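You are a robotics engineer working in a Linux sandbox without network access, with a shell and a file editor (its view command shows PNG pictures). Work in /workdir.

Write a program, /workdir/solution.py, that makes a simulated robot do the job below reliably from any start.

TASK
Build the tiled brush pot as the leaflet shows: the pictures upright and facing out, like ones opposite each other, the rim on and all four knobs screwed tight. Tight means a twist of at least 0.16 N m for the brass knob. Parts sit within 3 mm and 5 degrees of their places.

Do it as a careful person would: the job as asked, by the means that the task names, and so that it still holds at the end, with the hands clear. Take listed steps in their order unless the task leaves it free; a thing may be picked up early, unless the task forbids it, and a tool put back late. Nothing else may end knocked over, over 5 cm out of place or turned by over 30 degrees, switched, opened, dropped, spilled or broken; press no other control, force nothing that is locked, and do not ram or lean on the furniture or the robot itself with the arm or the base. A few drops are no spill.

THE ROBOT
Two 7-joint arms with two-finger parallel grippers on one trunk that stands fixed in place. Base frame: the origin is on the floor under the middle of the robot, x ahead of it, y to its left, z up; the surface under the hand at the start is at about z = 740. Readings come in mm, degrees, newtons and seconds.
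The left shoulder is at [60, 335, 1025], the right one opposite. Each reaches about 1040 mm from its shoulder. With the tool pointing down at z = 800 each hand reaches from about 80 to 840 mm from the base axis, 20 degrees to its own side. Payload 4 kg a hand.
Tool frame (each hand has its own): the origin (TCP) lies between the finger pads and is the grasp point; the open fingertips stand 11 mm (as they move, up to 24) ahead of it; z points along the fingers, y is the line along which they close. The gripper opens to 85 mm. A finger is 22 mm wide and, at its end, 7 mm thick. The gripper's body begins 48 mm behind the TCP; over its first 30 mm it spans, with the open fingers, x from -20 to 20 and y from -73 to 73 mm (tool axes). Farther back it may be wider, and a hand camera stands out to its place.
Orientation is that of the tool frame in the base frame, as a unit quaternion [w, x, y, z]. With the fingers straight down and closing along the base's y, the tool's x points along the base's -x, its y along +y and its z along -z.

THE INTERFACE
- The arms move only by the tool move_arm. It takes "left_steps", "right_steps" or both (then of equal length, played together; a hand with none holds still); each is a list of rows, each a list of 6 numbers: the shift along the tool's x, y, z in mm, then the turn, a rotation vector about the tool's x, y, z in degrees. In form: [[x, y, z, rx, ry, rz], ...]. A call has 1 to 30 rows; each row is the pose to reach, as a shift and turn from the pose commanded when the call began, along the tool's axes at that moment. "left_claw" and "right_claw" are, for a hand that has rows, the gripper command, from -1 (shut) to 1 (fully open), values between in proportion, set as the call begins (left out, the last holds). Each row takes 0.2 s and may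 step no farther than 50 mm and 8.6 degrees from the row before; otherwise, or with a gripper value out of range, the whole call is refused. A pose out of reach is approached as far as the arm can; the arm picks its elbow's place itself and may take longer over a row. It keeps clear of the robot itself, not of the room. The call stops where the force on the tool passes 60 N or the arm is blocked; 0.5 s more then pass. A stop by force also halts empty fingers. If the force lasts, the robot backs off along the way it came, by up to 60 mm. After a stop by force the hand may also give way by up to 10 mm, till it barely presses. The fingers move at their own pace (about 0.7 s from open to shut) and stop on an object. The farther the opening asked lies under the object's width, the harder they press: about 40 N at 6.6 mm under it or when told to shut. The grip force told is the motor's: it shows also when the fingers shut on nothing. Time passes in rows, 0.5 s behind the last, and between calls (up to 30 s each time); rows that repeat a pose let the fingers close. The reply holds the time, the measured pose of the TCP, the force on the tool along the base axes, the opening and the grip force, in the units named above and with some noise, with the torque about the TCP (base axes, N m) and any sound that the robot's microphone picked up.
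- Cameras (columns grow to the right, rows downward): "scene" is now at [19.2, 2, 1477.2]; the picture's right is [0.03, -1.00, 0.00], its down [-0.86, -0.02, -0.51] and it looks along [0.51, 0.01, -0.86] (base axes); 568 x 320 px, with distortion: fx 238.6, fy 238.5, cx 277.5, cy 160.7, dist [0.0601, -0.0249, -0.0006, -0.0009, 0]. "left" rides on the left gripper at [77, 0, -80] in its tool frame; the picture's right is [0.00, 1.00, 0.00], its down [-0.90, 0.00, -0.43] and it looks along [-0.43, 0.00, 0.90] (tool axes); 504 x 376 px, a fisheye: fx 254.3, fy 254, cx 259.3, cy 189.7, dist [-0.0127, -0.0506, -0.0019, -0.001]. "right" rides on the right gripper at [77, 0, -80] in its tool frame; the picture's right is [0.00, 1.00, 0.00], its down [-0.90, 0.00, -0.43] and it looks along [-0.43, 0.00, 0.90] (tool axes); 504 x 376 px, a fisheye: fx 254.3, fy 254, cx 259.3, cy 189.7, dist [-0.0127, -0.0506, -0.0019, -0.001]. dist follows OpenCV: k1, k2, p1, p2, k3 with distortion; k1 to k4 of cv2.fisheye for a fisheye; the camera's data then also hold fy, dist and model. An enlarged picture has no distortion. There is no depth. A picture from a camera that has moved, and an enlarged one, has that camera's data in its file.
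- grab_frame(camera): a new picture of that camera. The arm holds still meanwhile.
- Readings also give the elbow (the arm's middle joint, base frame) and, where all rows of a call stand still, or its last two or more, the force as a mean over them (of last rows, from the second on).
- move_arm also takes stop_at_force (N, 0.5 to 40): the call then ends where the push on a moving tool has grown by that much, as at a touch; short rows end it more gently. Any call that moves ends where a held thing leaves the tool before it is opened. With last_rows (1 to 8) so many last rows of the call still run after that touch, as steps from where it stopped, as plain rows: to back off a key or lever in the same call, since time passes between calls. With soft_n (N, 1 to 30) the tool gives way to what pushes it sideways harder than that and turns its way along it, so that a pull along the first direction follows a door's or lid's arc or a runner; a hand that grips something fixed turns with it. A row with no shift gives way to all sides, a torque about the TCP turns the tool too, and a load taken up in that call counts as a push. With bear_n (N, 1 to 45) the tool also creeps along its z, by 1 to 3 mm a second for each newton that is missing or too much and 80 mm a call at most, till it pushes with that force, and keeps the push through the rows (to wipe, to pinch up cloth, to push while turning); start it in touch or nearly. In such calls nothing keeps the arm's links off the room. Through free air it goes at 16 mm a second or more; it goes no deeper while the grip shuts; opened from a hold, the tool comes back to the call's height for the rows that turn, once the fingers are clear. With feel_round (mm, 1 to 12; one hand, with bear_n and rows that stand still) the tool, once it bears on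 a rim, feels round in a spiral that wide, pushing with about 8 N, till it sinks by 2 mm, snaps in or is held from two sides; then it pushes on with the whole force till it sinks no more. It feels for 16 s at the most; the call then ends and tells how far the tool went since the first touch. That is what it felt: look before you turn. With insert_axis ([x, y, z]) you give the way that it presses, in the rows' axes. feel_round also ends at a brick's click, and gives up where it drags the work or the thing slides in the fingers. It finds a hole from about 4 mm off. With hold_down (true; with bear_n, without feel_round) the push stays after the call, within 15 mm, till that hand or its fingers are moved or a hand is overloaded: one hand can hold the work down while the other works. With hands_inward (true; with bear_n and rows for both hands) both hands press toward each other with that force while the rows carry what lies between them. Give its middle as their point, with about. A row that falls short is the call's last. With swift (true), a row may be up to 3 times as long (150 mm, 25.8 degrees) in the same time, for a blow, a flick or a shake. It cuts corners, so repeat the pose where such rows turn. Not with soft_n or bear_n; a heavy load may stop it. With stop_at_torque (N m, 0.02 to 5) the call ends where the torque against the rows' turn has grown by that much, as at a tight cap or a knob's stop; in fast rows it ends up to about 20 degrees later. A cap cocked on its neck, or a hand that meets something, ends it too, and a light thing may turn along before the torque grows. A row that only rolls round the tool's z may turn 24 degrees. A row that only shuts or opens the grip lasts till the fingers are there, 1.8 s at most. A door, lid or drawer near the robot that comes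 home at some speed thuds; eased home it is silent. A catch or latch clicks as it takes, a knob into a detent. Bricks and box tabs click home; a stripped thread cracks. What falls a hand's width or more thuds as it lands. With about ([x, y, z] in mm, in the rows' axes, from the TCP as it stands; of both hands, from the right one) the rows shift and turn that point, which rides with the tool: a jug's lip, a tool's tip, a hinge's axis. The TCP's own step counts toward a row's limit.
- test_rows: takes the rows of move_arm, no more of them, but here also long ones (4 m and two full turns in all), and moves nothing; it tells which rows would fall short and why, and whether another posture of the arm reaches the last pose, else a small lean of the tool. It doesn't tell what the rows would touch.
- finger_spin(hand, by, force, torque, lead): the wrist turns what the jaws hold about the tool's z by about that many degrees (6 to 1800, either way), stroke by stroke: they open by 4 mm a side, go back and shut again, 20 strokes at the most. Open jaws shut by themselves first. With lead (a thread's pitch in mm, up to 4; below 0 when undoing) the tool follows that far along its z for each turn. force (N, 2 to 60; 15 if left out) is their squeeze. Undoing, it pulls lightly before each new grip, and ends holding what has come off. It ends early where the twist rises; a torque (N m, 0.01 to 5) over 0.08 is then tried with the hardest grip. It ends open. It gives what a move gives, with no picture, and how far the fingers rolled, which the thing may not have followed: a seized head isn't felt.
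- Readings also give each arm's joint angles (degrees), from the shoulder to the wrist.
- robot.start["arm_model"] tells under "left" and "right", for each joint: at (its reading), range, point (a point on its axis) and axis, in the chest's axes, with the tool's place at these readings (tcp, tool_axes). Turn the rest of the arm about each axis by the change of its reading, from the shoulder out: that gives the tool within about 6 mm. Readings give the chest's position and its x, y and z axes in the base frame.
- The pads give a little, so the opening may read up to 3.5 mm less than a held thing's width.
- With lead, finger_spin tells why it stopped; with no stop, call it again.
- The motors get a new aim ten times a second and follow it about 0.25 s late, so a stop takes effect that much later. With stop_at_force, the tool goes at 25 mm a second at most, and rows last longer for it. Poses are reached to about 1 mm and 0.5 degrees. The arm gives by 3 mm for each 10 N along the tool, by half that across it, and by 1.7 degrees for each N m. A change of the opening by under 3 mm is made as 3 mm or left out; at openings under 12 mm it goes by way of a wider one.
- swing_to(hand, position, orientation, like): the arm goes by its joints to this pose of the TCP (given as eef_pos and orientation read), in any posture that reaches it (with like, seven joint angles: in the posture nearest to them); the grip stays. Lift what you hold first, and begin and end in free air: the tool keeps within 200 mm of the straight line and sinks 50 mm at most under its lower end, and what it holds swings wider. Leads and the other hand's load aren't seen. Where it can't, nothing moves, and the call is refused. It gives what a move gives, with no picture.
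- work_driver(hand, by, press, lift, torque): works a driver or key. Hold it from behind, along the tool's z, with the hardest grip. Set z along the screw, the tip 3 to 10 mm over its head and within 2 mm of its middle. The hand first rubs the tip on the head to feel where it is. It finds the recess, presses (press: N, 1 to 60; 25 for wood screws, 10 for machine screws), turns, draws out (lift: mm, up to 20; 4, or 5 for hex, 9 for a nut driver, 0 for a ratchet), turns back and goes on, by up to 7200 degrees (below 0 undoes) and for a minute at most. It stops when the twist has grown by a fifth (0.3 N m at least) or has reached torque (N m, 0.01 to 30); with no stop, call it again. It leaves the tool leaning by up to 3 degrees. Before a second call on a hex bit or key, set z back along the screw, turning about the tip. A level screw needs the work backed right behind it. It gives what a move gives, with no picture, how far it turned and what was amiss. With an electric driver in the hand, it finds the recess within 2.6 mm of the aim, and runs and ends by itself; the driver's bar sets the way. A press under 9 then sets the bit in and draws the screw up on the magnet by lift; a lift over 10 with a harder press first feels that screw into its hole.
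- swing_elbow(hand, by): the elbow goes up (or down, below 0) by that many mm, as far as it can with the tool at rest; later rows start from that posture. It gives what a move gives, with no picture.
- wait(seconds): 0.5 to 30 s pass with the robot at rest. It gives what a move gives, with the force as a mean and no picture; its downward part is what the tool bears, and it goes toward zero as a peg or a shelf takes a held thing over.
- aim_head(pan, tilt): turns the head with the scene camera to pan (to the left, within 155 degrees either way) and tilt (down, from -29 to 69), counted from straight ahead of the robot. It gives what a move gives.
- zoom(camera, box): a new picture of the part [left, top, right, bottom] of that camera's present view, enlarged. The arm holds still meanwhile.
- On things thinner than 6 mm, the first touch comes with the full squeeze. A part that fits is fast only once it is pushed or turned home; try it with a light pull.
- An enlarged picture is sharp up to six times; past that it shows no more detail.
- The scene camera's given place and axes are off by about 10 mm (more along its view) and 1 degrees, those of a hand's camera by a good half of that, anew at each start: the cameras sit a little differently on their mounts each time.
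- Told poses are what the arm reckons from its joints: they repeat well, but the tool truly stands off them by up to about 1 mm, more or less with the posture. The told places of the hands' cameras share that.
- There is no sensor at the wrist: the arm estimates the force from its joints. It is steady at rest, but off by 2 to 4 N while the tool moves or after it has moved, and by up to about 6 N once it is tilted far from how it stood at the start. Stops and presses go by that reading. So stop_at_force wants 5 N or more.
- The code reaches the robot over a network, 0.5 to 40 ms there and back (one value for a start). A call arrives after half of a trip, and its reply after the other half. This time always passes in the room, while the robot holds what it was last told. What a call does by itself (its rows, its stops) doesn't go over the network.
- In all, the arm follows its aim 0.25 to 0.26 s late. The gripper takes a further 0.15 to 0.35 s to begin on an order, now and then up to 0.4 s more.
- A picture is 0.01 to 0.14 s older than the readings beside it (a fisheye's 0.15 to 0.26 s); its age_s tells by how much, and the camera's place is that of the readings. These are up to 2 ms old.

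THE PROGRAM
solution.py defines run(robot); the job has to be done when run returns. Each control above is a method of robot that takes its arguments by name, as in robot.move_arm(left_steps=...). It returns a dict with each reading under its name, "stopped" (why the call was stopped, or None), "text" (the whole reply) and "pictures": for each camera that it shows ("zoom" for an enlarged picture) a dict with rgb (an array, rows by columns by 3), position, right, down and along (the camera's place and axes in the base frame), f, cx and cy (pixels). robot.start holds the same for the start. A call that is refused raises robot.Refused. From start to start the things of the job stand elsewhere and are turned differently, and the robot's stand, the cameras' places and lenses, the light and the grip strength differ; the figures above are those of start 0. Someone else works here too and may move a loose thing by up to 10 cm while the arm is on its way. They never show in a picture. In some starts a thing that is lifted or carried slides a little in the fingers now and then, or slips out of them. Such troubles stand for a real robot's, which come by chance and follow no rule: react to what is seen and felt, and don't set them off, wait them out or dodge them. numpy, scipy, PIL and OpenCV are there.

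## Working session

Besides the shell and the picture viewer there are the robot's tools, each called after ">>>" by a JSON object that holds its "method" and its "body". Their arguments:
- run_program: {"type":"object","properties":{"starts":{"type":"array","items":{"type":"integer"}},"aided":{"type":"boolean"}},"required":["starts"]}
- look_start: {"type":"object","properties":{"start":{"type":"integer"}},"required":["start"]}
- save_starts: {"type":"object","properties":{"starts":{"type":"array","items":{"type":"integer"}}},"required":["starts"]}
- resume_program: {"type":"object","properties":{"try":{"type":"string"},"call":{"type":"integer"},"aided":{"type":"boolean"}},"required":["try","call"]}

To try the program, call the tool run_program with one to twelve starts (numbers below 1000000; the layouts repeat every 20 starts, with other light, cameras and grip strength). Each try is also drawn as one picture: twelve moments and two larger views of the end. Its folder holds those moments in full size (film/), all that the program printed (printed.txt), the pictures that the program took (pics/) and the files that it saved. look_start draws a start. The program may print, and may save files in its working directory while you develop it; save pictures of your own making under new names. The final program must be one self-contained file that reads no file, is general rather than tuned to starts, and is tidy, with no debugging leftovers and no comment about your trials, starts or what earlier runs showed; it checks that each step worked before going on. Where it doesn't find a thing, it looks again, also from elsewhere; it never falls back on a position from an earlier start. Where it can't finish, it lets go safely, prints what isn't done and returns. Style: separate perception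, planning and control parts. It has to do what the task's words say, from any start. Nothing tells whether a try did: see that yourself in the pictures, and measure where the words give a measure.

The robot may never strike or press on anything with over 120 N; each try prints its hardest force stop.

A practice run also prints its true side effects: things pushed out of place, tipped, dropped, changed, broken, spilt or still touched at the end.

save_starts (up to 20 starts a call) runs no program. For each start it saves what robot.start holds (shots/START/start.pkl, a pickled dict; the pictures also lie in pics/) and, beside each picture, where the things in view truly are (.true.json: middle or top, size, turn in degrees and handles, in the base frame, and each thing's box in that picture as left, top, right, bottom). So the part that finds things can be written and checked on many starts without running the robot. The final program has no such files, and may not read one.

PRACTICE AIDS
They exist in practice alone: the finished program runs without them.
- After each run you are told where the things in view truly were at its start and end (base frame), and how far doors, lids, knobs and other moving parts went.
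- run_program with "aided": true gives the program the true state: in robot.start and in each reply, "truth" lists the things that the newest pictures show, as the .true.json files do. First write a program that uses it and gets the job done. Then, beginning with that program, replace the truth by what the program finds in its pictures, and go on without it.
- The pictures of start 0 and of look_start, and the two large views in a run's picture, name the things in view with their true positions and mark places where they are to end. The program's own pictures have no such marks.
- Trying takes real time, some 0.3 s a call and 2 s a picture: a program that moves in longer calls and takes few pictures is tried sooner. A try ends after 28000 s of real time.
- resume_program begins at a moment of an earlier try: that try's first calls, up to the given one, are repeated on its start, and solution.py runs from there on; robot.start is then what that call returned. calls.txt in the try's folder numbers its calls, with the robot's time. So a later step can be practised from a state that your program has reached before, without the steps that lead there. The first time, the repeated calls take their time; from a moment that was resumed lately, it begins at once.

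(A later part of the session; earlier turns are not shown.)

```bash
cd /workdir && cat src/job.py src/debug.py
```

```text
# ======================================================================================
# The job, 1: keeping track of the table
# ======================================================================================

KIT = {'post': 4, 'tile': 4, 'rim': 1, 'knob': 4}
SURVEY_BOX = [110, 0, 410, 270]


class Bench:
    """The two arms and what they have seen of the table."""

    def __init__(self, robot):
        link = Link(robot)
        self.arms = {hand: Arm(link, hand) for hand in SIDES}
        self.calibrated = set()
        self.active = None
        self.base = None
        self.mounted = {}  # by kind and place; posed in the frame of the pot's base
        self.fixtures, self.loose = [], []

    @property
    def pot(self):
        if self.base is None:
            return []
        return [self.base, *(part.at(self.base.pose @ part.pose) for part in self.mounted.values())]

    def surroundings(self, without=None):
        return [part for part in self.fixtures + self.loose if part is not without]

    def things(self, without=None):
        return self.surroundings(without) + self.pot

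    def missing(self, kind):
        """How many parts of a kind are neither in the pot, nor in a hand, nor seen on the table."""
        known = [*self.mounted.values(), *self.loose, *(arm.load for arm in self.arms.values() if arm.load)]
        return KIT[kind] - sum(part.kind == kind for part in known)

    def go(self, arm, goal, still=2):
        """Move one arm through free air, with the other one out of the way."""
        for other in self.arms.values():
            if other is not arm or other.is_contorted:
                self.park(other)
        self.active = arm.hand
        arm.travel(goal, Solids(self.things()), still)

    def park(self, arm):
        goal = rest_pose(arm.hand)
        if arm.is_contorted:
            arm.glide(within_reach(arm.hand, at_height(arm.pose, CRUISE_Z + 60 * bool(arm.load))))
            arm.swing(at_height(goal, arm.pose[2, 3]))
        if arm.miss(goal)[0] > 10:
            arm.travel(goal, Solids(self.things()), still=0)

    def take_stock(self):
        """Look over the whole table and find everything anew."""
        views = {hand: self.survey(self.arms[hand], survey_poses(hand))
                 for hand in sorted(SIDES, key=lambda hand: hand != self.active)}
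        every_view = sum(views.values(), [])
        self.find_layout(every_view)
        for hand in reversed(views):
            if hand not in self.calibrated:
                self.calibrate(self.arms[hand], views[hand])
        for part in self.surroundings():
            if part.kind != 'leaflet':
                part.pose = match([part], every_view, ON_TABLE).motion @ part.pose
        for holder, kind in (('rack', 'tile'), ('stand', 'post')):
            for fixture in self.fixtures:
                if fixture.kind == holder and self.missing(kind):
                    self.inspect(fixture, kind)
        for knob in TableMap(every_view, self.things()).without(self.things()).take_knobs(self.missing('knob')):
            self.loose.append(knob.at(match([knob], every_view, ON_TABLE).motion @ knob.pose))

    def survey(self, arm, tools):
        views = []
        for tool in tools:
            self.go(arm, tool)
            views.append(arm.snap(SURVEY_BOX, arm.occluders()))
        return views

    def find_layout(self, views):
        """The pot and the other large things."""
        self.find_pot(views)
        table = TableMap(views).without([self.base])
        self.fixtures, self.loose = list(filter(None, [table.take('stand'), table.take('rack')])), []
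        if self.missing('rim'):
            self.loose += filter(None, [table.take('rim')])
        self.fixtures += filter(None, [table.take_leaflet()])

    def find_pot(self, views):
        if self.mounted and self.follow_pot(views):
            return
        base = TableMap(views).take('base')
        if base is None:
            raise Mishap('the base of the pot is not to be seen')
        quarters = round((yaw_of(self.base.pose) - yaw_of(base.pose)) / 90) if self.base else 0
        self.base = base.at(base.pose @ upright(0, 0, 0, 90 * quarters))
        if self.calibrated:
            self.follow_pot(views)

    def follow_pot(self, views):
        """Bring the pot's place up to date; tells whether the views show it near where it was."""
        whole = match_near_first(self.pot, views, (UNMOVED, ON_TABLE), self.surroundings())
        base, *mounted = (part.at(whole.motion @ part.pose) for part in self.pot)
        alone = match([base], views, UNMOVED, self.surroundings() + mounted)
        if not whole.found and (whole.support < 0.12 or alone.support < 0.28):
            return False
        self.base.pose = alone.motion @ base.pose if alone.found else base.pose
        return True

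    def calibrate(self, arm, earlier_views):
        """Learn how the hand's camera sits on its mount, by viewing the base from all round."""
        views, poses = [], []
        for tool in circling_poses(arm.hand, self.base):
            self.go(arm, tool)
            view = arm.look_at([self.base], 12)
            seen = match([self.base], [view], ANY_WAY, self.surroundings())
            if seen.found:
                views.append(view)
                poses.append(seen.motion @ self.base.pose)
        if len(views) < 4:
            raise Mishap('the base of the pot is not where it was')
        error, base_pose, misfit = camera_error(views, poses)
        if misfit > 1.5:
            raise Mishap('the views of the base do not agree')
        arm.lens.error, self.base.pose = error, base_pose
        self.calibrated.add(arm.hand)
        for view in earlier_views:
            view.camera = view.camera @ error

    def inspect(self, holder, kind):
        """Find out what stands in a holder, looking from its near end and, if need be, from its far end."""
        open_places = [Part(kind, holder.pose @ upright(0, y, HOLDER_TOP)) for y in HOLDER_PLACES]
        row = list(open_places)
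        for eye in sorted(transform(holder.pose, [(0, -150, 330), (0, 150, 330)]), key=lambda eye: eye[0]):
            arm, tool = viewpoint(self.arms.values(), eye, np.concatenate([part.corners for part in open_places]))
            self.go(arm, tool)
            for expected in list(open_places):
                others = [holder, *(part for part in row if part is not expected)]
                part = identify(expected, arm.look_at([expected], 8), others)
                if part:
                    self.loose.append(part)
                    open_places.remove(expected)
                if not self.missing(kind):
                    return


# ======================================================================================
# The job, 2: building the pot
# ======================================================================================

TOUCH = 6.0
SEATED = {'post': 2.2, 'tile': 9.0, 'rim': 6.0, 'knob': 2.2}  # how near its seat a part has to come to rest
SUNK = {'post': 7.0, 'tile': 7.0, 'rim': 7.0, 'knob': 3.0}
NUDGES = [(0, 0, 0), (1.2, 0, 0), (-1.2, 0, 0), (0, 1.2, 1), (0, -1.2, -1)]  # along the tool's x and y, and in yaw
FREE_TURNING = 6 * STROKE  # a knob runs down at least this far before it meets the rim
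TIGHT = 0.24  # N m


class Builder:
    def __init__(self, robot):
        self.bench = Bench(robot)
        self.turned = [0.0] * 4
        self.tight = set()

    def steps_left(self):
        """What the leaflet still asks for, in its order: each entry is a kind, a picture and the places open to it."""
        mounted = self.bench.mounted

        def free(kind, places):
            return [place for place in places if (kind, place) not in mounted]

        fish_sides = {place % 2 for (_, place), part in mounted.items() if part.picture == 'fish'} or {0, 1}
        steps = [('post', None, free('post', range(4))),
                 ('tile', 'fish', free('tile', [place for place in range(4) if place % 2 in fish_sides])),
                 ('tile', 'flower', free('tile', [place for place in range(4) if place % 2 not in fish_sides])),
                 ('rim', None, free('rim', [0])),
                 ('twist', None, [place for place in range(4) if ('knob', place) in mounted and place not in self.tight]),
                 ('knob', None, free('knob', range(4)))]
        return [step for step in steps if step[2]]

    def do_step(self, kind, picture, places):
        bench = self.bench
        if kind == 'twist':
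            self.screw(places[0])
            return
        parts = [part for part in bench.loose if (part.kind, part.picture) == (kind, picture)]
        if not parts:
            raise Mishap(f'no {picture or kind} part is to be seen')
        plans = [plan_transfer(parts, place, bench.base, bench.things(), bench.active) for place in places]
        plans = [plan for plan in plans if plan[1]]
        if not plans:
            raise Mishap(f'no {kind} can be brought to the pot')
        transfer = max(plans, key=lambda plan: plan[0])[1]
        if self.pick(transfer):
            self.mount(bench.arms[transfer.hand], transfer.place, transfer.seat)

    def pick(self, transfer):
        """Take a part; tells False if a close look shows it so different that the plan must be made anew."""
        bench, arm, part = self.bench, self.bench.arms[transfer.hand], transfer.part
        handling = HANDLING[part.kind]
        arm.set_opening(handling.opening)
        bench.go(arm, raised(part.pose @ transfer.grasp, handling.look_from))
        seen = locate(part, arm.look_at([part], 12), bench.things(without=part))
        if seen is None:
            raise Mishap(f'the {part.kind} is not where it was')
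        turned, part.pose = abs(yaw_of(inverse(part.pose) @ seen)) > 20, seen
        goal = part.pose @ transfer.grasp
        if turned or np.isinf(strain(arm.hand, goal)):
            return False
        arm.glide(raised(goal, handling.look_from - 15))
        if arm.feel_to(goal, 8.0, 5.0) and arm.miss(goal)[0] > 3:
            arm.glide(raised(goal, handling.look_from))
            raise Mishap(f'the fingers met something on the way to the {part.kind}')
        arm.set_opening(0)
        if abs(arm.opening - handling.width) > 2:
            arm.set_opening(handling.opening)
            arm.glide(raised(goal, handling.look_from))
            raise Mishap(f'the fingers did not shut on the {part.kind}')
        bench.loose.remove(part)
        arm.load = part.at(centred_in_fingers(inverse(arm.pose) @ part.pose, transfer.grasp))
        arm.glide(raised(arm.pose, handling.lift), step=12.0)
        return True

    def sight(self, arm, seat):
        """Go near the seat and look at the pot and at the held part."""
        bench, handling = self.bench, HANDLING[arm.load.kind]
        for _ in range(2):
            hover = raised(bench.base.pose @ seat @ inverse(arm.load.pose), handling.hover)
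            bench.go(arm, sighting_pose(arm, hover, bench.base))
            if bench.follow_pot([arm.look_at(bench.pot, 10)]):
                arm.check_load()
                return
            bench.find_pot(bench.survey(arm, glancing_poses(arm.pose, arm.hand)))
        raise Mishap('the pot is not to be made out')

    def mount(self, arm, place, seat):
        """Put the held part in its seat, let go and see that it is there."""
        bench, part = self.bench, arm.load
        handling = HANDLING[part.kind]
        for nudges in (NUDGES[:1], NUDGES):
            self.sight(arm, seat)
            hover = raised(bench.base.pose @ seat @ inverse(arm.load.pose), handling.hover)
            arm.glide(hover)
            if self.lower(arm, bench.base.pose @ seat, nudges):
                break
            arm.glide(hover, step=12.0)
        else:
            raise Mishap(f'the {part.kind} does not go into its seat')
        arm.release(handling.opening)
        bench.mounted[part.kind, place] = part.at(seat)
        if part.kind != 'knob':
            arm.glide(raised(arm.pose, handling.look_from), still=2)
            placed = bench.pot[-1]
            seen = match([placed], [arm.look_at([placed], 10)], IN_HOLDER, bench.things()[:-1])
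            if not seen.found:
                raise Mishap(f'the {part.kind} is not to be seen in its seat')

    @staticmethod
    def lower(arm, seat, nudges):
        """Lower the held part into a seat, trying a little aside where it catches; tells whether it got home."""
        kind = arm.load.kind
        handling = HANDLING[kind]
        height = handling.entry + 3
        for x, y, yaw in nudges:
            aside = turn([0, 0, tool_yaw(arm.pose)]) @ (-x, y, 0)
            aim = shifted(seat, aside) @ upright(0, 0, 0, yaw * (kind != 'knob'))
            touched = Builder.descend(arm, aim, height)
            gap = arm.carried()[0].pose[2, 3] - seat[2, 3]
            if not touched:
                raise Mishap(f'the {kind} met no seat')
            if gap > SEATED[kind]:
                arm.check_load()
                gap = arm.carried()[0].pose[2, 3] - seat[2, 3]
            if gap < SEATED[kind]:
                return gap > -SUNK[kind]
            height = handling.entry + 3 if gap > handling.entry - 15 and kind == 'tile' else gap + 4
            arm.glide(raised(arm.pose, height - gap + 1), step=10.0)
        return False

    @staticmethod
    def descend(arm, seat, height):
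        """Take the held part from a height over a seat down to its first touch; tells whether there was one."""
        goal, foot = seat @ inverse(arm.load.pose), arm.load.pose[:3, 3]
        if arm.load.kind == 'tile' and height > HANDLING['tile'].entry:
            over, dipped, pushed, level, entered = groove_entry(arm.hand, arm.load, seat)
            arm.home_in(over, foot)
            if arm.feel_to(dipped, TOUCH, 2.0):
                return True
            arm.glide(pushed, step=2.0)
            arm.glide(level, step=2.0)
            stages = [(entered, 2.0)]
        else:
            arm.home_in(raised(goal, height), foot)
            stages = [(raised(goal, height - 10), 2.0)] if height > 10 else []
        stages += [(raised(goal, 10), 5.0)] * (height > 21) + [(raised(goal, -8), 2.0)]
        return any(arm.feel_to(tool, TOUCH, step) for tool, step in stages)

    def look_at_knob(self, arm, place):
        """The knob on a rod as it stands now, or None."""
        bench = self.bench
        if not bench.follow_pot([arm.look_at(bench.pot, 10)]):
            raise Mishap('the pot is not where it was')
        knob = bench.mounted['knob', place]
        knob = knob.at(bench.base.pose @ knob.pose)
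        seen = locate(knob, arm.look_at([knob], 10), (), (ON_ROD,))
        return None if seen is None else knob.at(knob.pose @ upright(0, 0, 0, yaw_of(inverse(knob.pose) @ seen)))

    def screw(self, place):
        """Run a knob down its rod and tighten it."""
        bench, handling = self.bench, HANDLING['knob']
        knob = bench.mounted['knob', place]
        arm, (start, _) = plan_screwing(bench.arms.values(), knob.at(bench.base.pose @ knob.pose), bench.active)
        arm.set_opening(handling.opening)
        bench.go(arm, raised(start, handling.look_from))
        placed = self.look_at_knob(arm, place)
        if placed is None:
            del bench.mounted['knob', place]
            raise Mishap('the knob is not on its rod')
        start, end = screwing_poses(arm.hand, placed)
        arm.glide(raised(start, 15))
        arm.home_in(start, np.zeros(3))
        self.run_down(arm, place, start, end)
        for _ in range(6):
            if arm.spin(120, TIGHT):
                break
        else:
            raise Mishap('the knob does not come tight')
        arm.spin(30, TIGHT)
        arm.set_opening(handling.opening)
        arm.glide(raised(arm.pose, handling.look_from), still=2)
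        knob.pose = at_height(knob.pose, RIM_SEAT + RIM_HEIGHT)
        self.look_at_knob(arm, place)
        self.tight.add(place)

    def run_down(self, arm, place, start, end):
        """Long strokes of the wrist, for as long as the knob is sure to turn freely."""
        before = self.turned[place]
        while self.turned[place] < FREE_TURNING - 60:
            arm.set_opening(0)
            goal, left = raised(end, (before - self.turned[place] - STROKE) / 360), STROKE
            while left > 20:
                yaw = arm.yaw
                arm.roll(goal, -left, stop_at_torque=0.3)
                left -= yaw - arm.yaw
                self.turned[place] += yaw - arm.yaw
                if yaw - arm.yaw < 15:
                    return
            arm.set_opening(HANDLING['knob'].opening - 6)
            if self.turned[place] < FREE_TURNING - 60:
                arm.roll(raised(start, (before - self.turned[place]) / 360), STROKE - left)
            else:
                arm.roll(arm.pose @ upright(0, 0, 0, -180), 180)


def run(robot):
    builder = Builder(robot)
    for _ in range(3):
        try:
            builder.bench.take_stock()
            while builder.steps_left():
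                builder.do_step(*builder.steps_left()[0])
            break
        except Mishap as mishap:
            print(f'Looking again: {mishap}.')
            if any(arm.load for arm in builder.bench.arms.values()):
                return
    for arm in builder.bench.arms.values():
        builder.bench.park(arm)


# ---- development only ----
import pickle, time, traceback, sys
np.set_printoptions(precision=1, suppress=True, linewidth=200)
LOG = open('log.txt', 'w'); STATE = dict(t=0, truth=[], views=[], fits=[], link=None, n=0)
KIND = {'pot base': 'base', 'grooved post': 'post', 'tall fish tile': 'tile', 'tall flower tile': 'tile', 'square rim': 'rim', 'brass knob': 'knob', 'peg stand': 'stand', 'tile rack': 'rack'}
def log(*a): print(f"[{STATE['n']}|{STATE['t']:.0f}]", *a, file=LOG, flush=True)
_print = print
def print(*a, **k):
    if 'file' not in k: log('PRINT', *a); a = (f"[{STATE['n']}|{STATE['t']:.0f}]",) + a
    _print(*a, **k)
def near(r, p):
    ts = [t for t in r.get('truth') or [] if KIND.get(t['name']) in ('post', 'tile', 'rim', 'knob') and np.linalg.norm(t['centre'][:2] - p[:2]) < (55 if 'rim' in t['name'] else 14) and abs(t['centre'][2] - p[2]) < 70]
    t = min(ts, key=lambda t: np.linalg.norm(t['centre'] - p)) if ts else None
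    base = [b['yaw'] for b in r.get('truth') or [] if b['name'] == 'pot base']
    return f"| {KIND[t['name']]} {t['centre'] - p} z{t['foot_top_z'][0]:.0f} y{t['yaw']:.0f} t{t['tilt']} base{base}" if t else ''
_call = Link.call
def call(self, name, **k):
    r = _call(self, name, **k); STATE['n'] += 1
    STATE['t'] = self.readings['t']
    if r.get('truth'): STATE['truth'] = r['truth']
    extra = [l[:170] for l in r['text'].split('\n') if not l.startswith(('t:', 'left_', 'right_', 'chest', 'head ', 'left joints', 'right joints', 'truth')) and 'times; it has' not in l and 'changed by as much' not in l]
    hand = k.get('hand') or ('left' if 'left_steps' in k else 'right' if 'right_steps' in k else None)
    if hand:
        g = lambda n: np.array(r[f'{hand}_{n}'])
        log('     ', name[:6], hand[0], len(k.get(hand + '_steps', [])), {a: b for a, b in k.items() if 'steps' not in a and a not in ('hand', 'like', 'position', 'orientation')}, g('eef_pos'), 'F', g('force'), 'w', g('grip_width'), 'j', g('joint angles').astype(int), 'Mz', g('moment')[2], 'STOP' if r['stopped'] else '', near(r, g('eef_pos')))
    if extra: log('   !', name, extra)
    return r
Link.call = call
_snap = Arm.snap
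def snap(self, box, occ):
    v = _snap(self, box, occ); v.id = len(STATE['views'])
    STATE['views'].append(dict(png=cv2.imencode('.jpg', v.image.astype(np.uint8), [cv2.IMWRITE_JPEG_QUALITY, 97, cv2.IMWRITE_JPEG_SAMPLING_FACTOR, cv2.IMWRITE_JPEG_SAMPLING_FACTOR_444])[1], camera=v.camera, focal=v.focal, centre=v.centre, tool=self.pose, hand=self.hand, width=self.opening,
        load=[(p.kind, p.pose) for p in occ[1:]], truth=STATE['truth'], n=STATE['n'], t=STATE['t'], ref=v))
    return v
Arm.snap = snap
_match = match
def match(parts, views, slack, others=(), frame=None, **k):
    m = _match(parts, views, slack, others, frame, **k)
    p = parts[0]; q = p.at(m.motion @ p.pose); note = ''
    ts = [t for t in STATE['truth'] if KIND.get(t['name']) == p.kind]
    if ts and len(views) == 1:
        t = min(ts, key=lambda t: np.linalg.norm(t['centre'] - q.middle)); note = f"vs truth {q.middle - t['centre']} yaw {wrap(yaw_of(q.pose) - t['yaw']):.1f}"
    who = sys._getframe(1).f_code.co_name; who = {'match_near_first': sys._getframe(2).f_code.co_name, '<genexpr>': 'locate'}.get(who, who)
    log(f"  fit#{len(STATE['fits'])} {who} {p.kind}x{len(parts)} v{views[0].id}x{len(views)} s{m.support:.2f} n{m.count} d{q.middle - p.middle} r{turn_vector(m.motion)}", note)
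    STATE['fits'].append(dict(who=who, parts=[(a.kind, a.pose.copy()) for a in parts], views=[v.id for v in views], slack=slack, others=[(a.kind, a.pose.copy()) for a in others if a.kind in SHAPES], frame=frame, motion=m.motion, support=m.support))
    return m
def traced(cls, name, show=lambda *a: ''):
    f = getattr(cls, name); static = isinstance(cls.__dict__[name], staticmethod)
    def g(*a, **k):
        log('>', name, show(*a)); r = f(*a, **k); log('<', name, r if isinstance(r, (bool, np.bool_)) else ''); return r
    setattr(cls, name, staticmethod(g) if static else g)
for n in ('take_stock', 'calibrate', 'inspect'): traced(Bench, n)
traced(Builder, 'do_step', lambda s, *a: a)
traced(Builder, 'pick', lambda s, t: (t.hand, t.part.kind, t.part.pose[:3, 3], t.place, 'tilt', round(tilt_of(t.grasp @ pose(rotation=POINT_DOWN)))))
for n in ('mount', 'screw'): traced(Builder, n)
_lower = Builder.lower
def lower(arm, seat, nudges):
    r = _lower(arm, seat, nudges); log('GAP', arm.load.kind, r, round(arm.carried()[0].pose[2, 3] - seat[2, 3], 1), len(nudges)); return r
Builder.lower = staticmethod(lower)
_home = Arm.home_in
def home_in(self, goal, point):
    _home(self, goal, point); log('   homed', transform(self.pose, point) - transform(goal, point), 'ang', turn_vector(self.pose @ inverse(goal)))
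Arm.home_in = home_in
_run = run
def run(robot):
    STATE['truth'] = robot.start.get('truth') or []
    try: _run(robot)
    except Exception: log(traceback.format_exc()); _print(traceback.format_exc()[-900:])
    for v in STATE['views']: v['camera'] = v.pop('ref').camera
    pickle.dump(dict(views=STATE['views'], fits=STATE['fits']), open('dbg.pkl', 'wb'))
    _print('end t', STATE['t'], 'calls', STATE['n'], 'pictures', len(STATE['views']), 'cpu', round(time.process_time()))
```

```bash
cd /workdir && cat dev.py ed.py sv.py t8.py t19.py && ls runs | tail -30 && cat t15.py t16.py t18.py t23.py
```

```text
import pickle,sys,time,json,os
for m in ('geometry','parts','edges','survey','strays','planning'):
    if os.path.exists(f'/workdir/src/{m}.py'): exec(compile(open(f'/workdir/src/{m}.py').read(),m,'exec'))
from dump import sheet
np.set_printoptions(precision=2,suppress=True,linewidth=160)
def mkview(s,err=np.eye(4)):
    p=s['pic']; R=np.c_[p['right'],p['down'],p['along']]; U,_,V=np.linalg.svd(R)
    return View(cv2.imdecode(p['png'],1).astype(np.float32),pose(p['position'],U@V)@err,p['f'],np.array([p['cx'],p['cy']]),[Part('gripper',s['tool'],gripper_shape(s['width']))])
KIND={'pot base':'base','grooved post':'post','tall fish tile':'tile','tall flower tile':'tile','square rim':'rim','brass knob':'knob','peg stand':'stand','tile rack':'rack'}
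def truth_parts(tr): return [Part(KIND[t['name']],upright(*t['centre'][:2],t['foot_top_z'][0],t['yaw'])) for t in tr if t['name'] in KIND]
def overlay(view,parts,others=(),sc=1):
    im=np.ascontiguousarray(cv2.resize(np.clip(view.image,0,255).astype(np.uint8),None,fx=sc,fy=sc,interpolation=cv2.INTER_CUBIC))
    e=read_edges(parts,[view],others,3.0)
    if e is None: return im
    tol=np.hypot(.25,.8*e.grain); o,c=e.nearest(np.zeros(len(tol)),1.5*tol); ok=(abs(o)<1.5*tol)&(c>.2)
    for u,k in zip((view.project(e.points)[0]+.5)*sc-.5,ok): cv2.circle(im,(int(u[0]*16),int(u[1]*16)),18,(0,255,0) if k else (255,0,255),-1,cv2.LINE_AA,4)
    return im
def moved(parts,m): return [p.at(m.motion@p.pose) for p in parts]
def load(s): return pickle.load(open(f'/workdir/runs/009_start{s}/shots.pkl','rb'))
def dbg(run):
    import glob
    return pickle.load(open(glob.glob(f'/workdir/runs/{run}/dbg.pkl')[0],'rb'))
def dview(D,i):
    s=D['views'][i]
    return View(cv2.imdecode(s['png'],1).astype(np.float32),s['camera'],s['focal'],s['centre'],[Part('gripper',s['tool'],gripper_shape(round(s['width'])))]+[Part(*l) for l in s['load']])
def dfit(D,k):
    f=D['fits'][k]; return [Part(*p) for p in f['parts']],[dview(D,i) for i in f['views']],f['slack'],[Part(*p) for p in f['others']],f['frame']
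def sub(path, old, new, count=1):
    s=open(path).read(); assert old in s, (path, old[:70]); open(path,'w').write(s.replace(old,new,count))
def between(path, start, end, new):
    s=open(path).read(); a=s.index(start); b=s.index(end,a) if end else len(s); open(path,'w').write(s[:a]+new+s[b:])
from dev import *
D=dbg(sys.argv[1]); ims=[]; lab=[]
for a in sys.argv[4:]:
    if a[0]=='f':
        k=int(a[1:]); P,V,_,O,_=dfit(D,k); M=D['fits'][k]['motion']
        ims.append(overlay(V[0],[p.at(M@p.pose) for p in P],O))
    else: ims.append(cv2.imdecode(D['views'][int(a)]['png'],1))
    lab.append(a)
sheet(ims,int(sys.argv[2]),float(sys.argv[3]),'v/d.png',lab)
from dev import *
def layout(s):
    th={}
    for c in ['scene','left','right']:
        for t in json.load(open(f'shots/{s}/pics/000_{c}.true.json'))['things']: th[(t['name'],tuple(t['centre']))]=t
    return truth_parts(th.values())
for s in range(20):
    P=layout(s); base=[p for p in P if p.kind=='base'][0]; busy='left'; out=[]; t=time.time()
    for kind in('post','tile','rim','knob'):
        places=[0] if kind=='rim' else list(range(4))
        while places:
            parts=[p for p in P if p.kind==kind and not getattr(p,'done',0)]
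            if not parts: out.append('none'); break
            plans=[plan_transfer(parts,pl,base,P,busy) for pl in places]
            c,tr=max(plans,key=lambda p:p[0])
            if tr is None: out.append(f'{kind}:FAIL'); break
            places.remove(tr.place); tr.part.pose=base.pose@tr.seat; tr.part.done=1; busy=tr.hand
            out.append(f"{kind[0]}{tr.hand[0].upper()}{round(tilt_of(tr.grasp@pose(rotation=POINT_DOWN)))}:{c:.1f}")
    print(s,*out,round(time.time()-t))
import re,sys,glob
def wrap(a): return (a+180)%360-180
for run in sys.argv[1:]:
    L=open(f'runs/{run}/log.txt').read().split('\n')
    cur=None; out=[]
    for l in L:
        if '> screw' in l: cur=[]; out.append(cur)
        if ('< screw' in l or 'PRINT' in l): cur=None
        m=re.search(r'knob \[[^]]*\] z(\d+) y(-?\d+) t[\d.]+ base\[(-?[\d.]+)',l)
        if cur is not None and m:
            mz=re.search(r'Mz (\S+)',l).group(1)
            cur.append((int(m[1]),wrap(int(m[2])-float(m[3])),'finger' in l,'stop_at_torque' in l,'STOP' in l))
    for c in out:
        if not c: continue
        tot=0
        for a,b in zip(c,c[1:]):
            d=(a[1]-b[1])%360
            tot+= d-360 if d>330 else d
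        pre=0
        for a,b in zip(c,c[1:]):
            if b[2]: break
            d=(a[1]-b[1])%360; pre+= d-360 if d>330 else d
        print(run,'z',c[0][0],c[-1][0],'total',tot,'before spin',pre,'torque stops',sum(x[3] and x[4] for x in c))
013_start2
014_start0
014_start1
014_start2
014_start3
014_start4
014_start5
015_start10
015_start11
015_start6
015_start7
015_start8
015_start9
016_start20
016_start21
016_start22
016_start23
016_start24
016_start25
016_start32
016_start33
016_start34
016_start35
016_start36
016_start37
017_start36
018_start36
019_start36
020_start35
021_start35
from dev import *
import re
def closes(s):
    run=f'015_start{s}'; L=open(f'runs/{run}/log.txt').read()
    return dbg(run),[json.loads(m) for m in re.findall(r'TAG close (.*)',L)],[int(x) for x in re.search(r'TAG survey (\d+) (\d+)',L).groups()]
if __name__=='__main__':
    ims=[];lab=[]
    for s in range(6,12):
        D,C,S=closes(s)
        for c in C:
            if c['ids'] and c['t']['centre'][2]>700:
                ims.append(cv2.imdecode(D['views'][c['ids'][1 if len(c['ids'])>1 else 0]]['png'],1)); lab.append(f"{s}:{c['ids'][0]} {c['t']['name'][-9:]} t{c['t']['tilt']}")
    sheet(ims,7,0.5,'v/d.png',lab); print(len(ims))
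from t15 import *
def scene(s):
    D,C,S=closes(s); V=[dview(D,i) for i in range(*S)]
    T=list({(t['name'],tuple(t['centre'])):t for i in range(*S) for t in D['views'][i]['truth']}.values())
    strays=[c['t'] for c in C]
    known=truth_parts([t for t in T if not any(t['centre']==u['centre'] for u in strays) and t['tilt']<3])
    known=[p.at(match([p],V,UNMOVED).motion@p.pose) if p.kind in('base','stand','rack') else p for p in known]
    known+=list(filter(None,[TableMap(V).without(known).take_leaflet()]))
    return D,C,V,known,T
if __name__=='__main__':
  for s in map(int,sys.argv[1:]):
    D,C,V,known,T=scene(s)
    for kind in ('post','tile','rim'):
        ts=[t for t in T if KIND.get(t['name'])==kind and (t['tilt']>2 or any(c['t']['centre']==t['centre'] for c in C))]
        if not ts: continue
        t0=time.time(); G=guess_boxes(kind,V,known)
        print(s,kind,len(ts),f'{time.time()-t0:.1f}s',' '.join(f"{sc:.2f}:{min((np.linalg.norm(p.middle-t['centre']),i) for i,t in enumerate(ts))[0]:.0f}/{min((np.linalg.norm(p.middle-t['centre']),i) for i,t in enumerate(ts))[1]}" for sc,p in G),flush=True)
from t16 import *
out=[]
for s in map(int,sys.argv[1:]):
    D,C,V,known,T=scene(s)
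    for kind in ('knob','post','tile','rim'):
        cs=[c for c in C if KIND[c['t']['name']]==kind and c['ids'] and c['t']['centre'][2]>700]
        if not cs: continue
        t0=time.time(); G=guess_knobs(V,known) if kind=='knob' else guess_boxes(kind,V,known)
        ts=[t for t in T if KIND.get(t['name'])==kind]
        print(s,kind,f'{time.time()-t0:.1f}s',[round(min(np.linalg.norm(p.middle-t['centre']) for t in ts)) for p in G],flush=True)
        for c in cs:
            g=[p for p in G if np.linalg.norm(p.middle-c['t']['centre'])<12]
            if not g: print('   not guessed',c['t']); continue
            W=[dview(D,i) for i in c['ids']]; t0=time.time(); g=g[0]
            if kind!='knob': g=fitted(g,W,ANY_POSE,known)[1]
            cl,p=globals()['recognise_'+kind](g,W,known)
            ex=''
            if kind=='post': ex=[round(support([Part('post',q.pose,SHAPES['post ends'])],W,known),2) for q in (p,turned_about_middle(p,180*unit(np.array([1.,1,0]))))]
            if kind=='tile': ex=(p.picture,round(float(yellow_stripe(p,W,known)),2))
            print('  ',c['ids'][0],c['t']['name'],f"s{cl:.2f}",p.middle-c['t']['centre'],f"tilt {tilt_of(p.pose):.1f}/{c['t']['tilt']} yaw {bearing(p.pose[:3,0]):.0f}/{c['t']['yaw']}",ex,f'{time.time()-t0:.1f}s',flush=True)
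            out.append((s,c['ids'],kind,p.pose))
pickle.dump(out,open(f'v/rec{sys.argv[1]}.pkl','wb'))
from t16 import *
for s,i0 in ((7,61),(7,64),(9,56)):
    D,C,V,known,T=scene(s); c=[c for c in C if c['ids'] and c['ids'][0]==i0][0]; t=c['t']; print(s,t)
    S=[Sketch(v) for v in V]; E=unexplained_edges(S,known)
    print(len(E),[(i,e.round().tolist()) for i,e in enumerate(E) if np.linalg.norm(e.mean(0)[:2]-t['centre'][:2])<25])
    p=Part('post',upright(*t['centre'][:2],t['foot_top_z'][0],t['yaw']),plain_shape(12,12,105,4.))
    print('support',fitted(p,V,ANY_POSE,known)[0],'px',[round(float(np.linalg.norm(np.diff(v.project(transform(p.pose,[(0,0,0),(0,0,105)]))[0],axis=0)))) for v in V if v.project(p.middle[None])[1][0]])
```

```bash
cd /workdir && cat armdev.py src/arm0.py; ls start0/pics; ls shots/0 shots/0/*
```

```text
SH={'left':np.array([60,335.]),'right':np.array([60,-335.])}
class Arm:
    def __init__(s,d,h):
        s.d=d; s.h=h; s.p,s.R=d.pose(h); s.yaw=0.
    def pick_yaw(s,p,opts):
        az=np.degrees(np.arctan2(*(np.array(p[:2])-SH[s.h])[::-1])); sg=1 if s.h=='left' else -1
        c=[az+sg*((sg*(o-az)+15)%360-15) for o in opts]
        return min(c,key=lambda y:abs(sg*(y-az)-100))
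    def go(s,p,yaw=None,step=40,hold=1,**k):
        p=np.array(p,float); yaw=s.yaw if yaw is None else yaw
        n=int(max(1,np.ceil(np.linalg.norm(p-s.p)/step),np.ceil(abs(yaw-s.yaw)/8)))
        P=[(s.p+(p-s.p)*min(1,(i+1)/n),s.yaw+(yaw-s.yaw)*min(1,(i+1)/n)) for i in range(n+hold)]
        while P:
            ch,P=P[:30],P[30:]
            rows=[[float(x) for x in np.r_[s.R.T@(q-s.p),Rot.from_matrix(s.R.T@down(y)).as_rotvec(degrees=True)]] for q,y in ch]
            if len(ch)>20 and abs(ch[-1][1]-s.yaw)>170: P=ch[20:]+P; ch=ch[:20]; rows=rows[:20]
            r=s.d.call('move_arm',**{s.h+'_steps':rows},**k)
            s.p,s.yaw=ch[-1]; s.R=down(s.yaw)
            extra=[l for l in r['text'].split('\n') if not l.startswith(('t:','left_','right_','chest','head','left joints','right joints','truth'))]
            if r['stopped'] or extra or 'bear_n' in k:
                print('   !',r['stopped'],extra); s.sync(); break
        return r
    def sync(s):
        s.p,s.R=s.d.pose(s.h)
        y=np.degrees(np.arctan2(-s.R[1,0],-s.R[0,0])); s.yaw+=(y-s.yaw+180)%360-180
    def rep(s,tag):
        p,R=s.d.pose(s.h); print(tag,'t',s.d.r['t'],'p',p,'err',(p-s.p).round(1),Rot.from_matrix(s.R.T@R).as_rotvec(degrees=True).round(1),'F',s.d.r[s.h+'_force'],'w',s.d.r[s.h+'_grip_width'],s.d.r[s.h+'_grip_force'])
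    def grip(s,w): s.d.grip(s.h,w,1)
    def look(s,z=80,half=60):
        p,R=s.d.pose(s.h); s.d.zoom_at(s.h,p+R@[0,0,z],half,'')
SHOULDER = {'left': np.array([60.0, 335.0, 1025.0]), 'right': np.array([60.0, -335.0, 1025.0])}
SIDE = {'left': 1.0, 'right': -1.0}
WRIST_BACK = 309.5
def azimuth(hand,T): return bearing(transform(T,[0,0,-WRIST_BACK])-SHOULDER[hand])
def winding(hand,T): return (SIDE[hand]*(tool_yaw(T)-azimuth(hand,T))+10)%360-10
def stretch(hand,T): return np.linalg.norm(transform(T,[0,0,-WRIST_BACK])-SHOULDER[hand])
class Link:
    def __init__(s,robot): s.robot=robot; s.state=robot.start; s.shots=[]; s.truth=[]
    def call(s,name,**k):
        r=getattr(s.robot,name)(**k)
        if 'left_eef_pos' in r: s.state=r
        if 'truth' in r: s.truth=r['truth']
        extra=[l[:150] for l in r['text'].split('\n') if not l.startswith(('t:','left_','right_','chest','head ','left joints','right joints','truth')) and 'times; it has' not in l and 'changed by as much' not in l]
        if extra: print('   !',name,s.state['t'],extra)
        return r
class Arm:
    def __init__(s,link,hand): s.link=link; s.hand=hand
    def read(s,k): return s.link.state[s.hand+'_'+k]
    @property
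    def pose(s):
        w,x,y,z=s.read('orientation'); return pose(s.read('eef_pos'),Rotation.from_quat([x,y,z,w]).as_matrix())
    def wound_yaw(s):
        e=azimuth(s.hand,s.pose)+SIDE[s.hand]*(180-s.read('joint angles')[6]); return e+wrap(tool_yaw(s.pose)-e)
    def move(s,goal,step=45,settle=1,rewind=False,width=None,**k):
        y0=s.wound_yaw()
        y1=azimuth(s.hand,goal)+SIDE[s.hand]*winding(s.hand,goal) if rewind else y0+wrap(tool_yaw(goal)-y0)
        if width is not None: k[s.hand+'_claw']=float(np.clip(width/42.5-1,-1,1))
        while True:
            T=s.pose; y0=s.wound_yaw()
            t0,t1=[turn_vector(turn([0,0,-y])@X[:3,:3]@POINT_DOWN) for y,X in((y0,T),(y1,goal))]
            n=int(max(1,np.ceil(np.linalg.norm(goal[:3,3]-T[:3,3])/step),np.ceil(np.hypot(y1-y0,np.linalg.norm(t1-t0))/8)))
            f=list(np.r_[(np.arange(n)+.5)/n,1]) if n>2 else list((np.arange(n)+1)/n)
            last=len(f)<=21
            f=f+[1]*settle if last else f[:20]
            rows=[]
            for a in f:
                X=inverse(T)@pose(T[:3,3]+a*(goal[:3,3]-T[:3,3]),turn([0,0,y0+a*(y1-y0)])@turn(t0+a*(t1-t0))@POINT_DOWN)
                rows.append([float(v) for v in np.r_[X[:3,3],turn_vector(X)]])
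            r=s.link.call('move_arm',**{s.hand+'_steps':rows},**k)
            if last or r['stopped'] or 'out of reach' in r['text']: return r
    def grip(s,w): return s.link.call('move_arm',**{s.hand+'_steps':[[0]*6],s.hand+'_claw':float(np.clip(w/42.5-1,-1,1))})
    def snap(s,box,tag):
        r=s.link.call('zoom',camera=s.hand,box=[int(v) for v in box]); pic=dict(r['pictures']['zoom'])
        pic['png']=cv2.imencode('.png',pic.pop('rgb'))[1]
        s.link.shots.append(dict(tag=tag,hand=s.hand,tool=s.pose,pic=pic,width=s.read('grip_width'),truth=r.get('truth'),j=s.read('joint angles'),t=s.link.state['t']))
    def snap_at(s,pts,tag,margin=8):
        v=transform(inverse(s.pose@pose([77,0,-80],turn([0,0,90])@turn([25.4,0,0]).T)),pts) if 0 else (transform(inverse(s.pose),pts)-[77,0,-80])@np.array([[0,1,0],[-.9034,0,-.4289],[-.4289,0,.9034]]).T
        rr=np.hypot(v[:,0],v[:,1]); th=np.arctan2(rr,v[:,2])
        u=np.array([259.3,189.7])+(254*th*(1-0.0127*th**2-0.05*th**4)/rr)[:,None]*v[:,:2]
        lo,hi=u.min(0)-margin,u.max(0)+margin; c=(lo+hi)/2; h=max(40,(hi-lo).max()/2)
        s.snap([max(0,c[0]-h),max(0,c[1]-h),min(504,c[0]+h),min(376,c[1]+h)],tag)
000_left.json
000_left.png
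000_right.json
000_right.png
000_scene.json
000_scene.png
shots/0/start.pkl

shots/0:
pics
start.pkl

shots/0/pics:
000_left.json
000_left.png
000_left.true.json
000_right.json
000_right.png
000_right.true.json
000_scene.json
000_scene.png
000_scene.true.json
```

```bash
cd /workdir && grep -h -B3 "PRINT.*slipped" runs/016_*/log.txt | cut -c1-330; echo; grep -h "   ! " runs/016_*/log.txt | sed 's/^\[[^]]*\]//' | sed 's/[0-9.-]\+/N/g' | sort | uniq -c | sort -rn | cut -c1-260 | head -30
```

```text
[225|329]       move_a r 1 {'right_claw': -1.0} [ 560.2 -339.8  845.8] F [-0.2  0.  -0.1] w 6.7 j [ 12  39  21  92 -16  52 -87] Mz 0.05  | tile [ -0.2   0.8 -43.8] z752 y-102 t0 base[21.0]
[226|331]       move_a r 5 {} [ 560.2 -339.6  886.5] F [1.  0.5 0.1] w 0.0 j [ 13  35  23  89 -14  57 -88] Mz -0.11 STOP 
[226|331]    ! move_arm ['stopped in row 5 (right hand): the held thing left the tool; the commanded pose is now the measured one']
[226|331] PRINT Looking again: the tile slipped out of the fingers.
--
[287|429]       move_a r 1 {'right_claw': -1.0} [ 439.5 -313.3  846.4] F [ 1.1  0.5 -0.7] w 6.7 j [ -8  27 -14 115  10  38  65] Mz -0.12  | tile [ -0.5   0.3 -44.4] z752 y-102 t0 base[22.0]
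[288|430]       move_a r 5 {} [ 439.6 -313.1  886.5] F [ 0.4 -0.4 -0.8] w 0.0 j [ -9  22 -15 112   8  46  66] Mz -0.24 STOP 
[288|430]    ! move_arm ['stopped in row 5 (right hand): the held thing left the tool; the commanded pose is now the measured one']
[288|430] PRINT Looking again: the tile slipped out of the fingers.
--
[123|188]       move_a l 1 {} [409.8  38.4 983.6] F [-2.   0.  -1.7] w 24.1 j [ 82  38  75  90 -37  80  -5] Mz 0.15  
[124|188]       move_a l 1 {} [409.3  38.3 980.3] F [-1.  -0.7 -0.3] w 0.0 j [ 82  38  74  91 -38  80  -4] Mz 0.12 STOP 
[124|188]    ! move_arm ['heard: thud', 'stopped in row 1 (left hand): the held thing left the tool; the commanded pose is now the measured one']
[124|188] PRINT Looking again: the post slipped out of the fingers.
--
[88|137]   fit#46 check_load postx1 v31x1 s0.22 n127 d[-0.9 -0.   1.8] r[3.4 1.1 0.9] vs truth [ 0.7 -2.1 21.6] yaw 0.6
[89|139]       move_a l 5 {} [663.  -52.5 983.4] F [0.1 1.6 1.4] w 0.0 j [ 27  55   0  31 -10  83  47] Mz -0.01 STOP 
[89|139]    ! move_arm ['heard: thud', 'stopped in row 5 (left hand): the held thing left the tool; the commanded pose is now the measured one']
[89|139] PRINT Looking again: the post slipped out of the fingers.
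--
[242|371] > mount 
[243|372]       move_a r 4 {} [ 616.5 -154.5  990.1] F [-0.2  1.6 -1. ] w 0.0 j [  25   40   18   59  -11   81 -100] Mz 0.14 STOP 
[243|372]    ! move_arm ['stopped in row 4 (right hand): the held thing left the tool; the commanded pose is now the measured one']
[243|372] PRINT Looking again: the tile slipped out of the fingers.

     84     ! finger_spin ['fingers rolled: N', 'strokes: N']
     39     ! finger_spin ['fingers rolled: N', 'strokes: N', 'stopped: the twist at the wrist rose to the torque asked for']
      8     ! move_arm ['stopped in row N (right hand): the torque grew by the amount asked; the commanded pose is now the measured one']
      3     ! move_arm ['stopped in row N (right hand): the held thing left the tool; the commanded pose is now the measured one']
      3     ! move_arm ['stopped in row N (left hand): the torque grew by the amount asked; the commanded pose is now the measured one']
      2     ! move_arm ['heard: thud', 'stopped in row N (left hand): the held thing left the tool; the commanded pose is now the measured one']
      1     ! move_arm ['heard: thud']
```

```bash
cd /workdir && for r in 017_start36 018_start36 019_start36; do echo == $r; cat runs/$r/printed.txt | cut -c1-260 | head -60; done
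```

```text
== 017_start36
start t627 z896.0 F0.1 M0.030 j7 -32.5 g0 k163.0 b[-180.0] 
spin t662 z894.6 F1.3 M0.000 j7 61.4 g0 k43.0 b[-179.0] ['fingers rolled: 480.0', 'strokes: 4']
shut t664 z894.5 F1.5 M0.060 j7 61.4 g38 k43.0 b[-179.0] 
wait t665 z894.5 F1.4 M0.060 j7 61.4 g38 k43.0 b[-179.0] 
roll t667 z894.5 F1.3 M0.030 j7 70.1 g38 k32.0 b[-179.0] 
roll t668 z894.5 F1.6 M0.120 j7 78.6 g38 k23.0 b[-179.0] 
roll t669 z894.5 F0.3 M-0.070 j7 86.9 g37 k13.0 b[-179.0] 
roll t671 z894.5 F0.8 M0.110 j7 95.3 g38 k3.0 b[-179.0] 
roll t672 z894.4 F0.6 M0.150 j7 97.9 g38 k0.0 b[-179.0] 
roll t673 z894.4 F0.7 M0.170 j7 100.4 g38 k-3.0 b[-179.0] 
roll t675 z894.4 F1.1 M-0.070 j7 103.0 g38 k-6.0 b[-179.0] 
roll t676 z894.4 F0.7 M0.040 j7 105.6 g37 k-9.0 b[-179.0] 
roll t677 z894.4 F1.2 M0.250 j7 108.0 g38 k-12.0 b[-179.0] 
roll t679 z894.4 F0.8 M0.090 j7 110.7 g38 k-15.0 b[-179.0] 
roll t680 z894.4 F0.6 M0.210 j7 113.2 g38 k-18.0 b[-179.0] 
roll t681 z894.4 F1.6 M0.130 j7 115.8 g38 k-21.0 b[-179.0] 
roll t683 z894.3 F1.8 M0.460 j7 118.5 g37 k-23.0 b[-179.0] 
roll t684 z894.2 F1.1 M0.020 j7 120.9 g38 k-23.0 b[-179.0] 
roll t686 z894.1 F1.7 M0.160 j7 123.6 g38 k-23.0 b[-179.0] 
roll t687 z894.6 F2.5 M0.370 j7 126.0 g38 k-24.0 b[-180.0] 
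roll t689 z894.3 F2.0 M0.140 j7 128.5 g38 k-24.0 b[-180.0] 
roll t690 z894.5 F1.3 M0.250 j7 131.2 g38 k-24.0 b[-180.0] 
roll t691 z894.2 F0.7 M-0.020 j7 133.7 g37 k-24.0 b[-180.0] 
roll t693 z894.6 F0.9 M0.100 j7 136.3 g38 k-24.0 b[-180.0] 
roll t694 z894.7 F1.1 M0.260 j7 138.7 g38 k-24.0 b[-180.0] 
roll t695 z894.4 F0.9 M0.350 j7 141.1 g38 k-25.0 b[180.0] 
roll t697 z894.6 F0.8 M0.180 j7 143.5 g38 k-28.0 b[178.0] 
wait t699 z894.4 F0.7 M0.100 j7 143.7 g38 k-28.0 b[179.0] 
bear t702 z893.1 F15.1 M0.390 j7 146.5 g38 k-29.0 b[179.0] 
bear t703 z893.0 F15.2 M0.390 j7 149.0 g37 k-31.0 b[179.0] 
bear t704 z892.8 F14.4 M0.080 j7 151.4 g38 k-34.0 b[179.0] 
bear t706 z892.8 F15.9 M0.180 j7 154.0 g38 k-37.0 b[179.0] 
bear t707 z892.8 F16.1 M0.190 j7 156.4 g38 k-40.0 b[179.0] 
bear t708 z892.8 F15.0 M0.310 j7 158.9 g38 k-43.0 b[179.0] 
bear t710 z892.8 F15.1 M0.150 j7 161.5 g38 k-46.0 b[179.0] 
bear t711 z892.8 F15.3 M0.350 j7 164.0 g38 k-48.0 b[178.0] 
bear t712 z892.8 F14.8 M0.520 j7 166.2 g38 k-48.0 b[178.0] 
bear t714 z892.7 F14.7 M0.380 j7 169.1 g38 k-49.0 b[176.0] 
bear t715 z892.7 F15.6 M0.310 j7 171.7 g38 k-50.0 b[176.0] 
bear t716 z892.7 F15.1 M0.460 j7 174.5 g38 k-50.0 b[176.0] 
bear t718 z892.7 F14.9 M0.390 j7 176.1 g38 k-50.0 b[176.0] 
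bear t719 z892.7 F14.5 M0.160 j7 176.2 g38 k-50.0 b[176.0] 
bear t720 z892.8 F16.5 M0.250 j7 176.3 g37 k-50.0 b[176.0] 
bear t722 z892.8 F14.5 M0.140 j7 176.3 g38 k-50.0 b[176.0] 
bear t723 z892.8 F13.5 M0.360 j7 176.4 g38 k-50.0 b[176.0] 
bear t724 z892.8 F14.6 M0.200 j7 176.5 g38 k-50.0 b[176.0] 
bear t726 z892.8 F15.2 M-0.060 j7 176.6 g38 k-50.0 b[176.0] 
bear t727 z892.8 F14.3 M0.030 j7 176.5 g38 k-50.0 b[176.0] 
bear t728 z892.8 F14.0 M0.060 j7 176.4 g37 k-50.0 b[176.0] ['left hand out of reach, approached as far as the arm can: row 1 (row 1: joint 6, 7 at its end (1 is at the sho']
bear t728 z892.6 F13.1 M0.140 j7 175.3 g38 k-49.0 b[176.0] ['left hand out of reach, approached as far as the arm can: row 1 (row 1: joint 6, 7 at its end (1 is at the sho']
bear t729 z892.6 F13.3 M0.130 j7 175.3 g38 k-49.0 b[176.0] ['left hand out of reach, approached as far as the arm can: row 1 (row 1: joint 6, 7 at its end (1 is at the sho']
bear t730 z892.6 F13.2 M0.140 j7 175.3 g38 k-49.0 b[176.0] ['left hand out of reach, approached as far as the arm can: row 1 (row 1: joint 6, 7 at its end (1 is at the sho']
== 018_start36
('spin', 660.5, np.float64(895.6), 1.3, -0.04, np.float64(89.83844097403885), 32.9, 42.0, -180.0, ['fingers rolled: 480.0', 'strokes: 4'])
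Traceback (most recent call last):
  File "solution.py", line 15, in run
    show('back', robot.move_arm(left_steps=[[0,0,-2.5,0,0,-15*i] for i in range(1,8)]))
                 ~~~~~~~~~~~~~~^^^^^^^^^^^^^^^^^^^^^^^^^^^^^^^^^^^^^^^^^^^^^^^^^^^^^^^
Refused: row 1 steps farther than a row can; nothing moved
== 019_start36
('spin', 660.5, np.float64(895.6), 1.3, -0.04, np.float64(89.83844097403885), 32.9, 42.0, -180.0, ['fingers rolled: 480.0', 'strokes: 4'])
('back', 664.0, np.float64(897.0), 1.0, -0.07, np.float64(-164.82670954999293), 32.9, 42.0, -180.0, [])
('shut', 665.1, np.float64(896.8), 0.5, -0.02, np.float64(-164.82591618902057), 20.8, 42.0, -180.0, [])
('press', 667.7, np.float64(896.7), 19.6, -0.07, np.float64(-164.7127026732961), 20.8, 39.0, -180.0, [])
```

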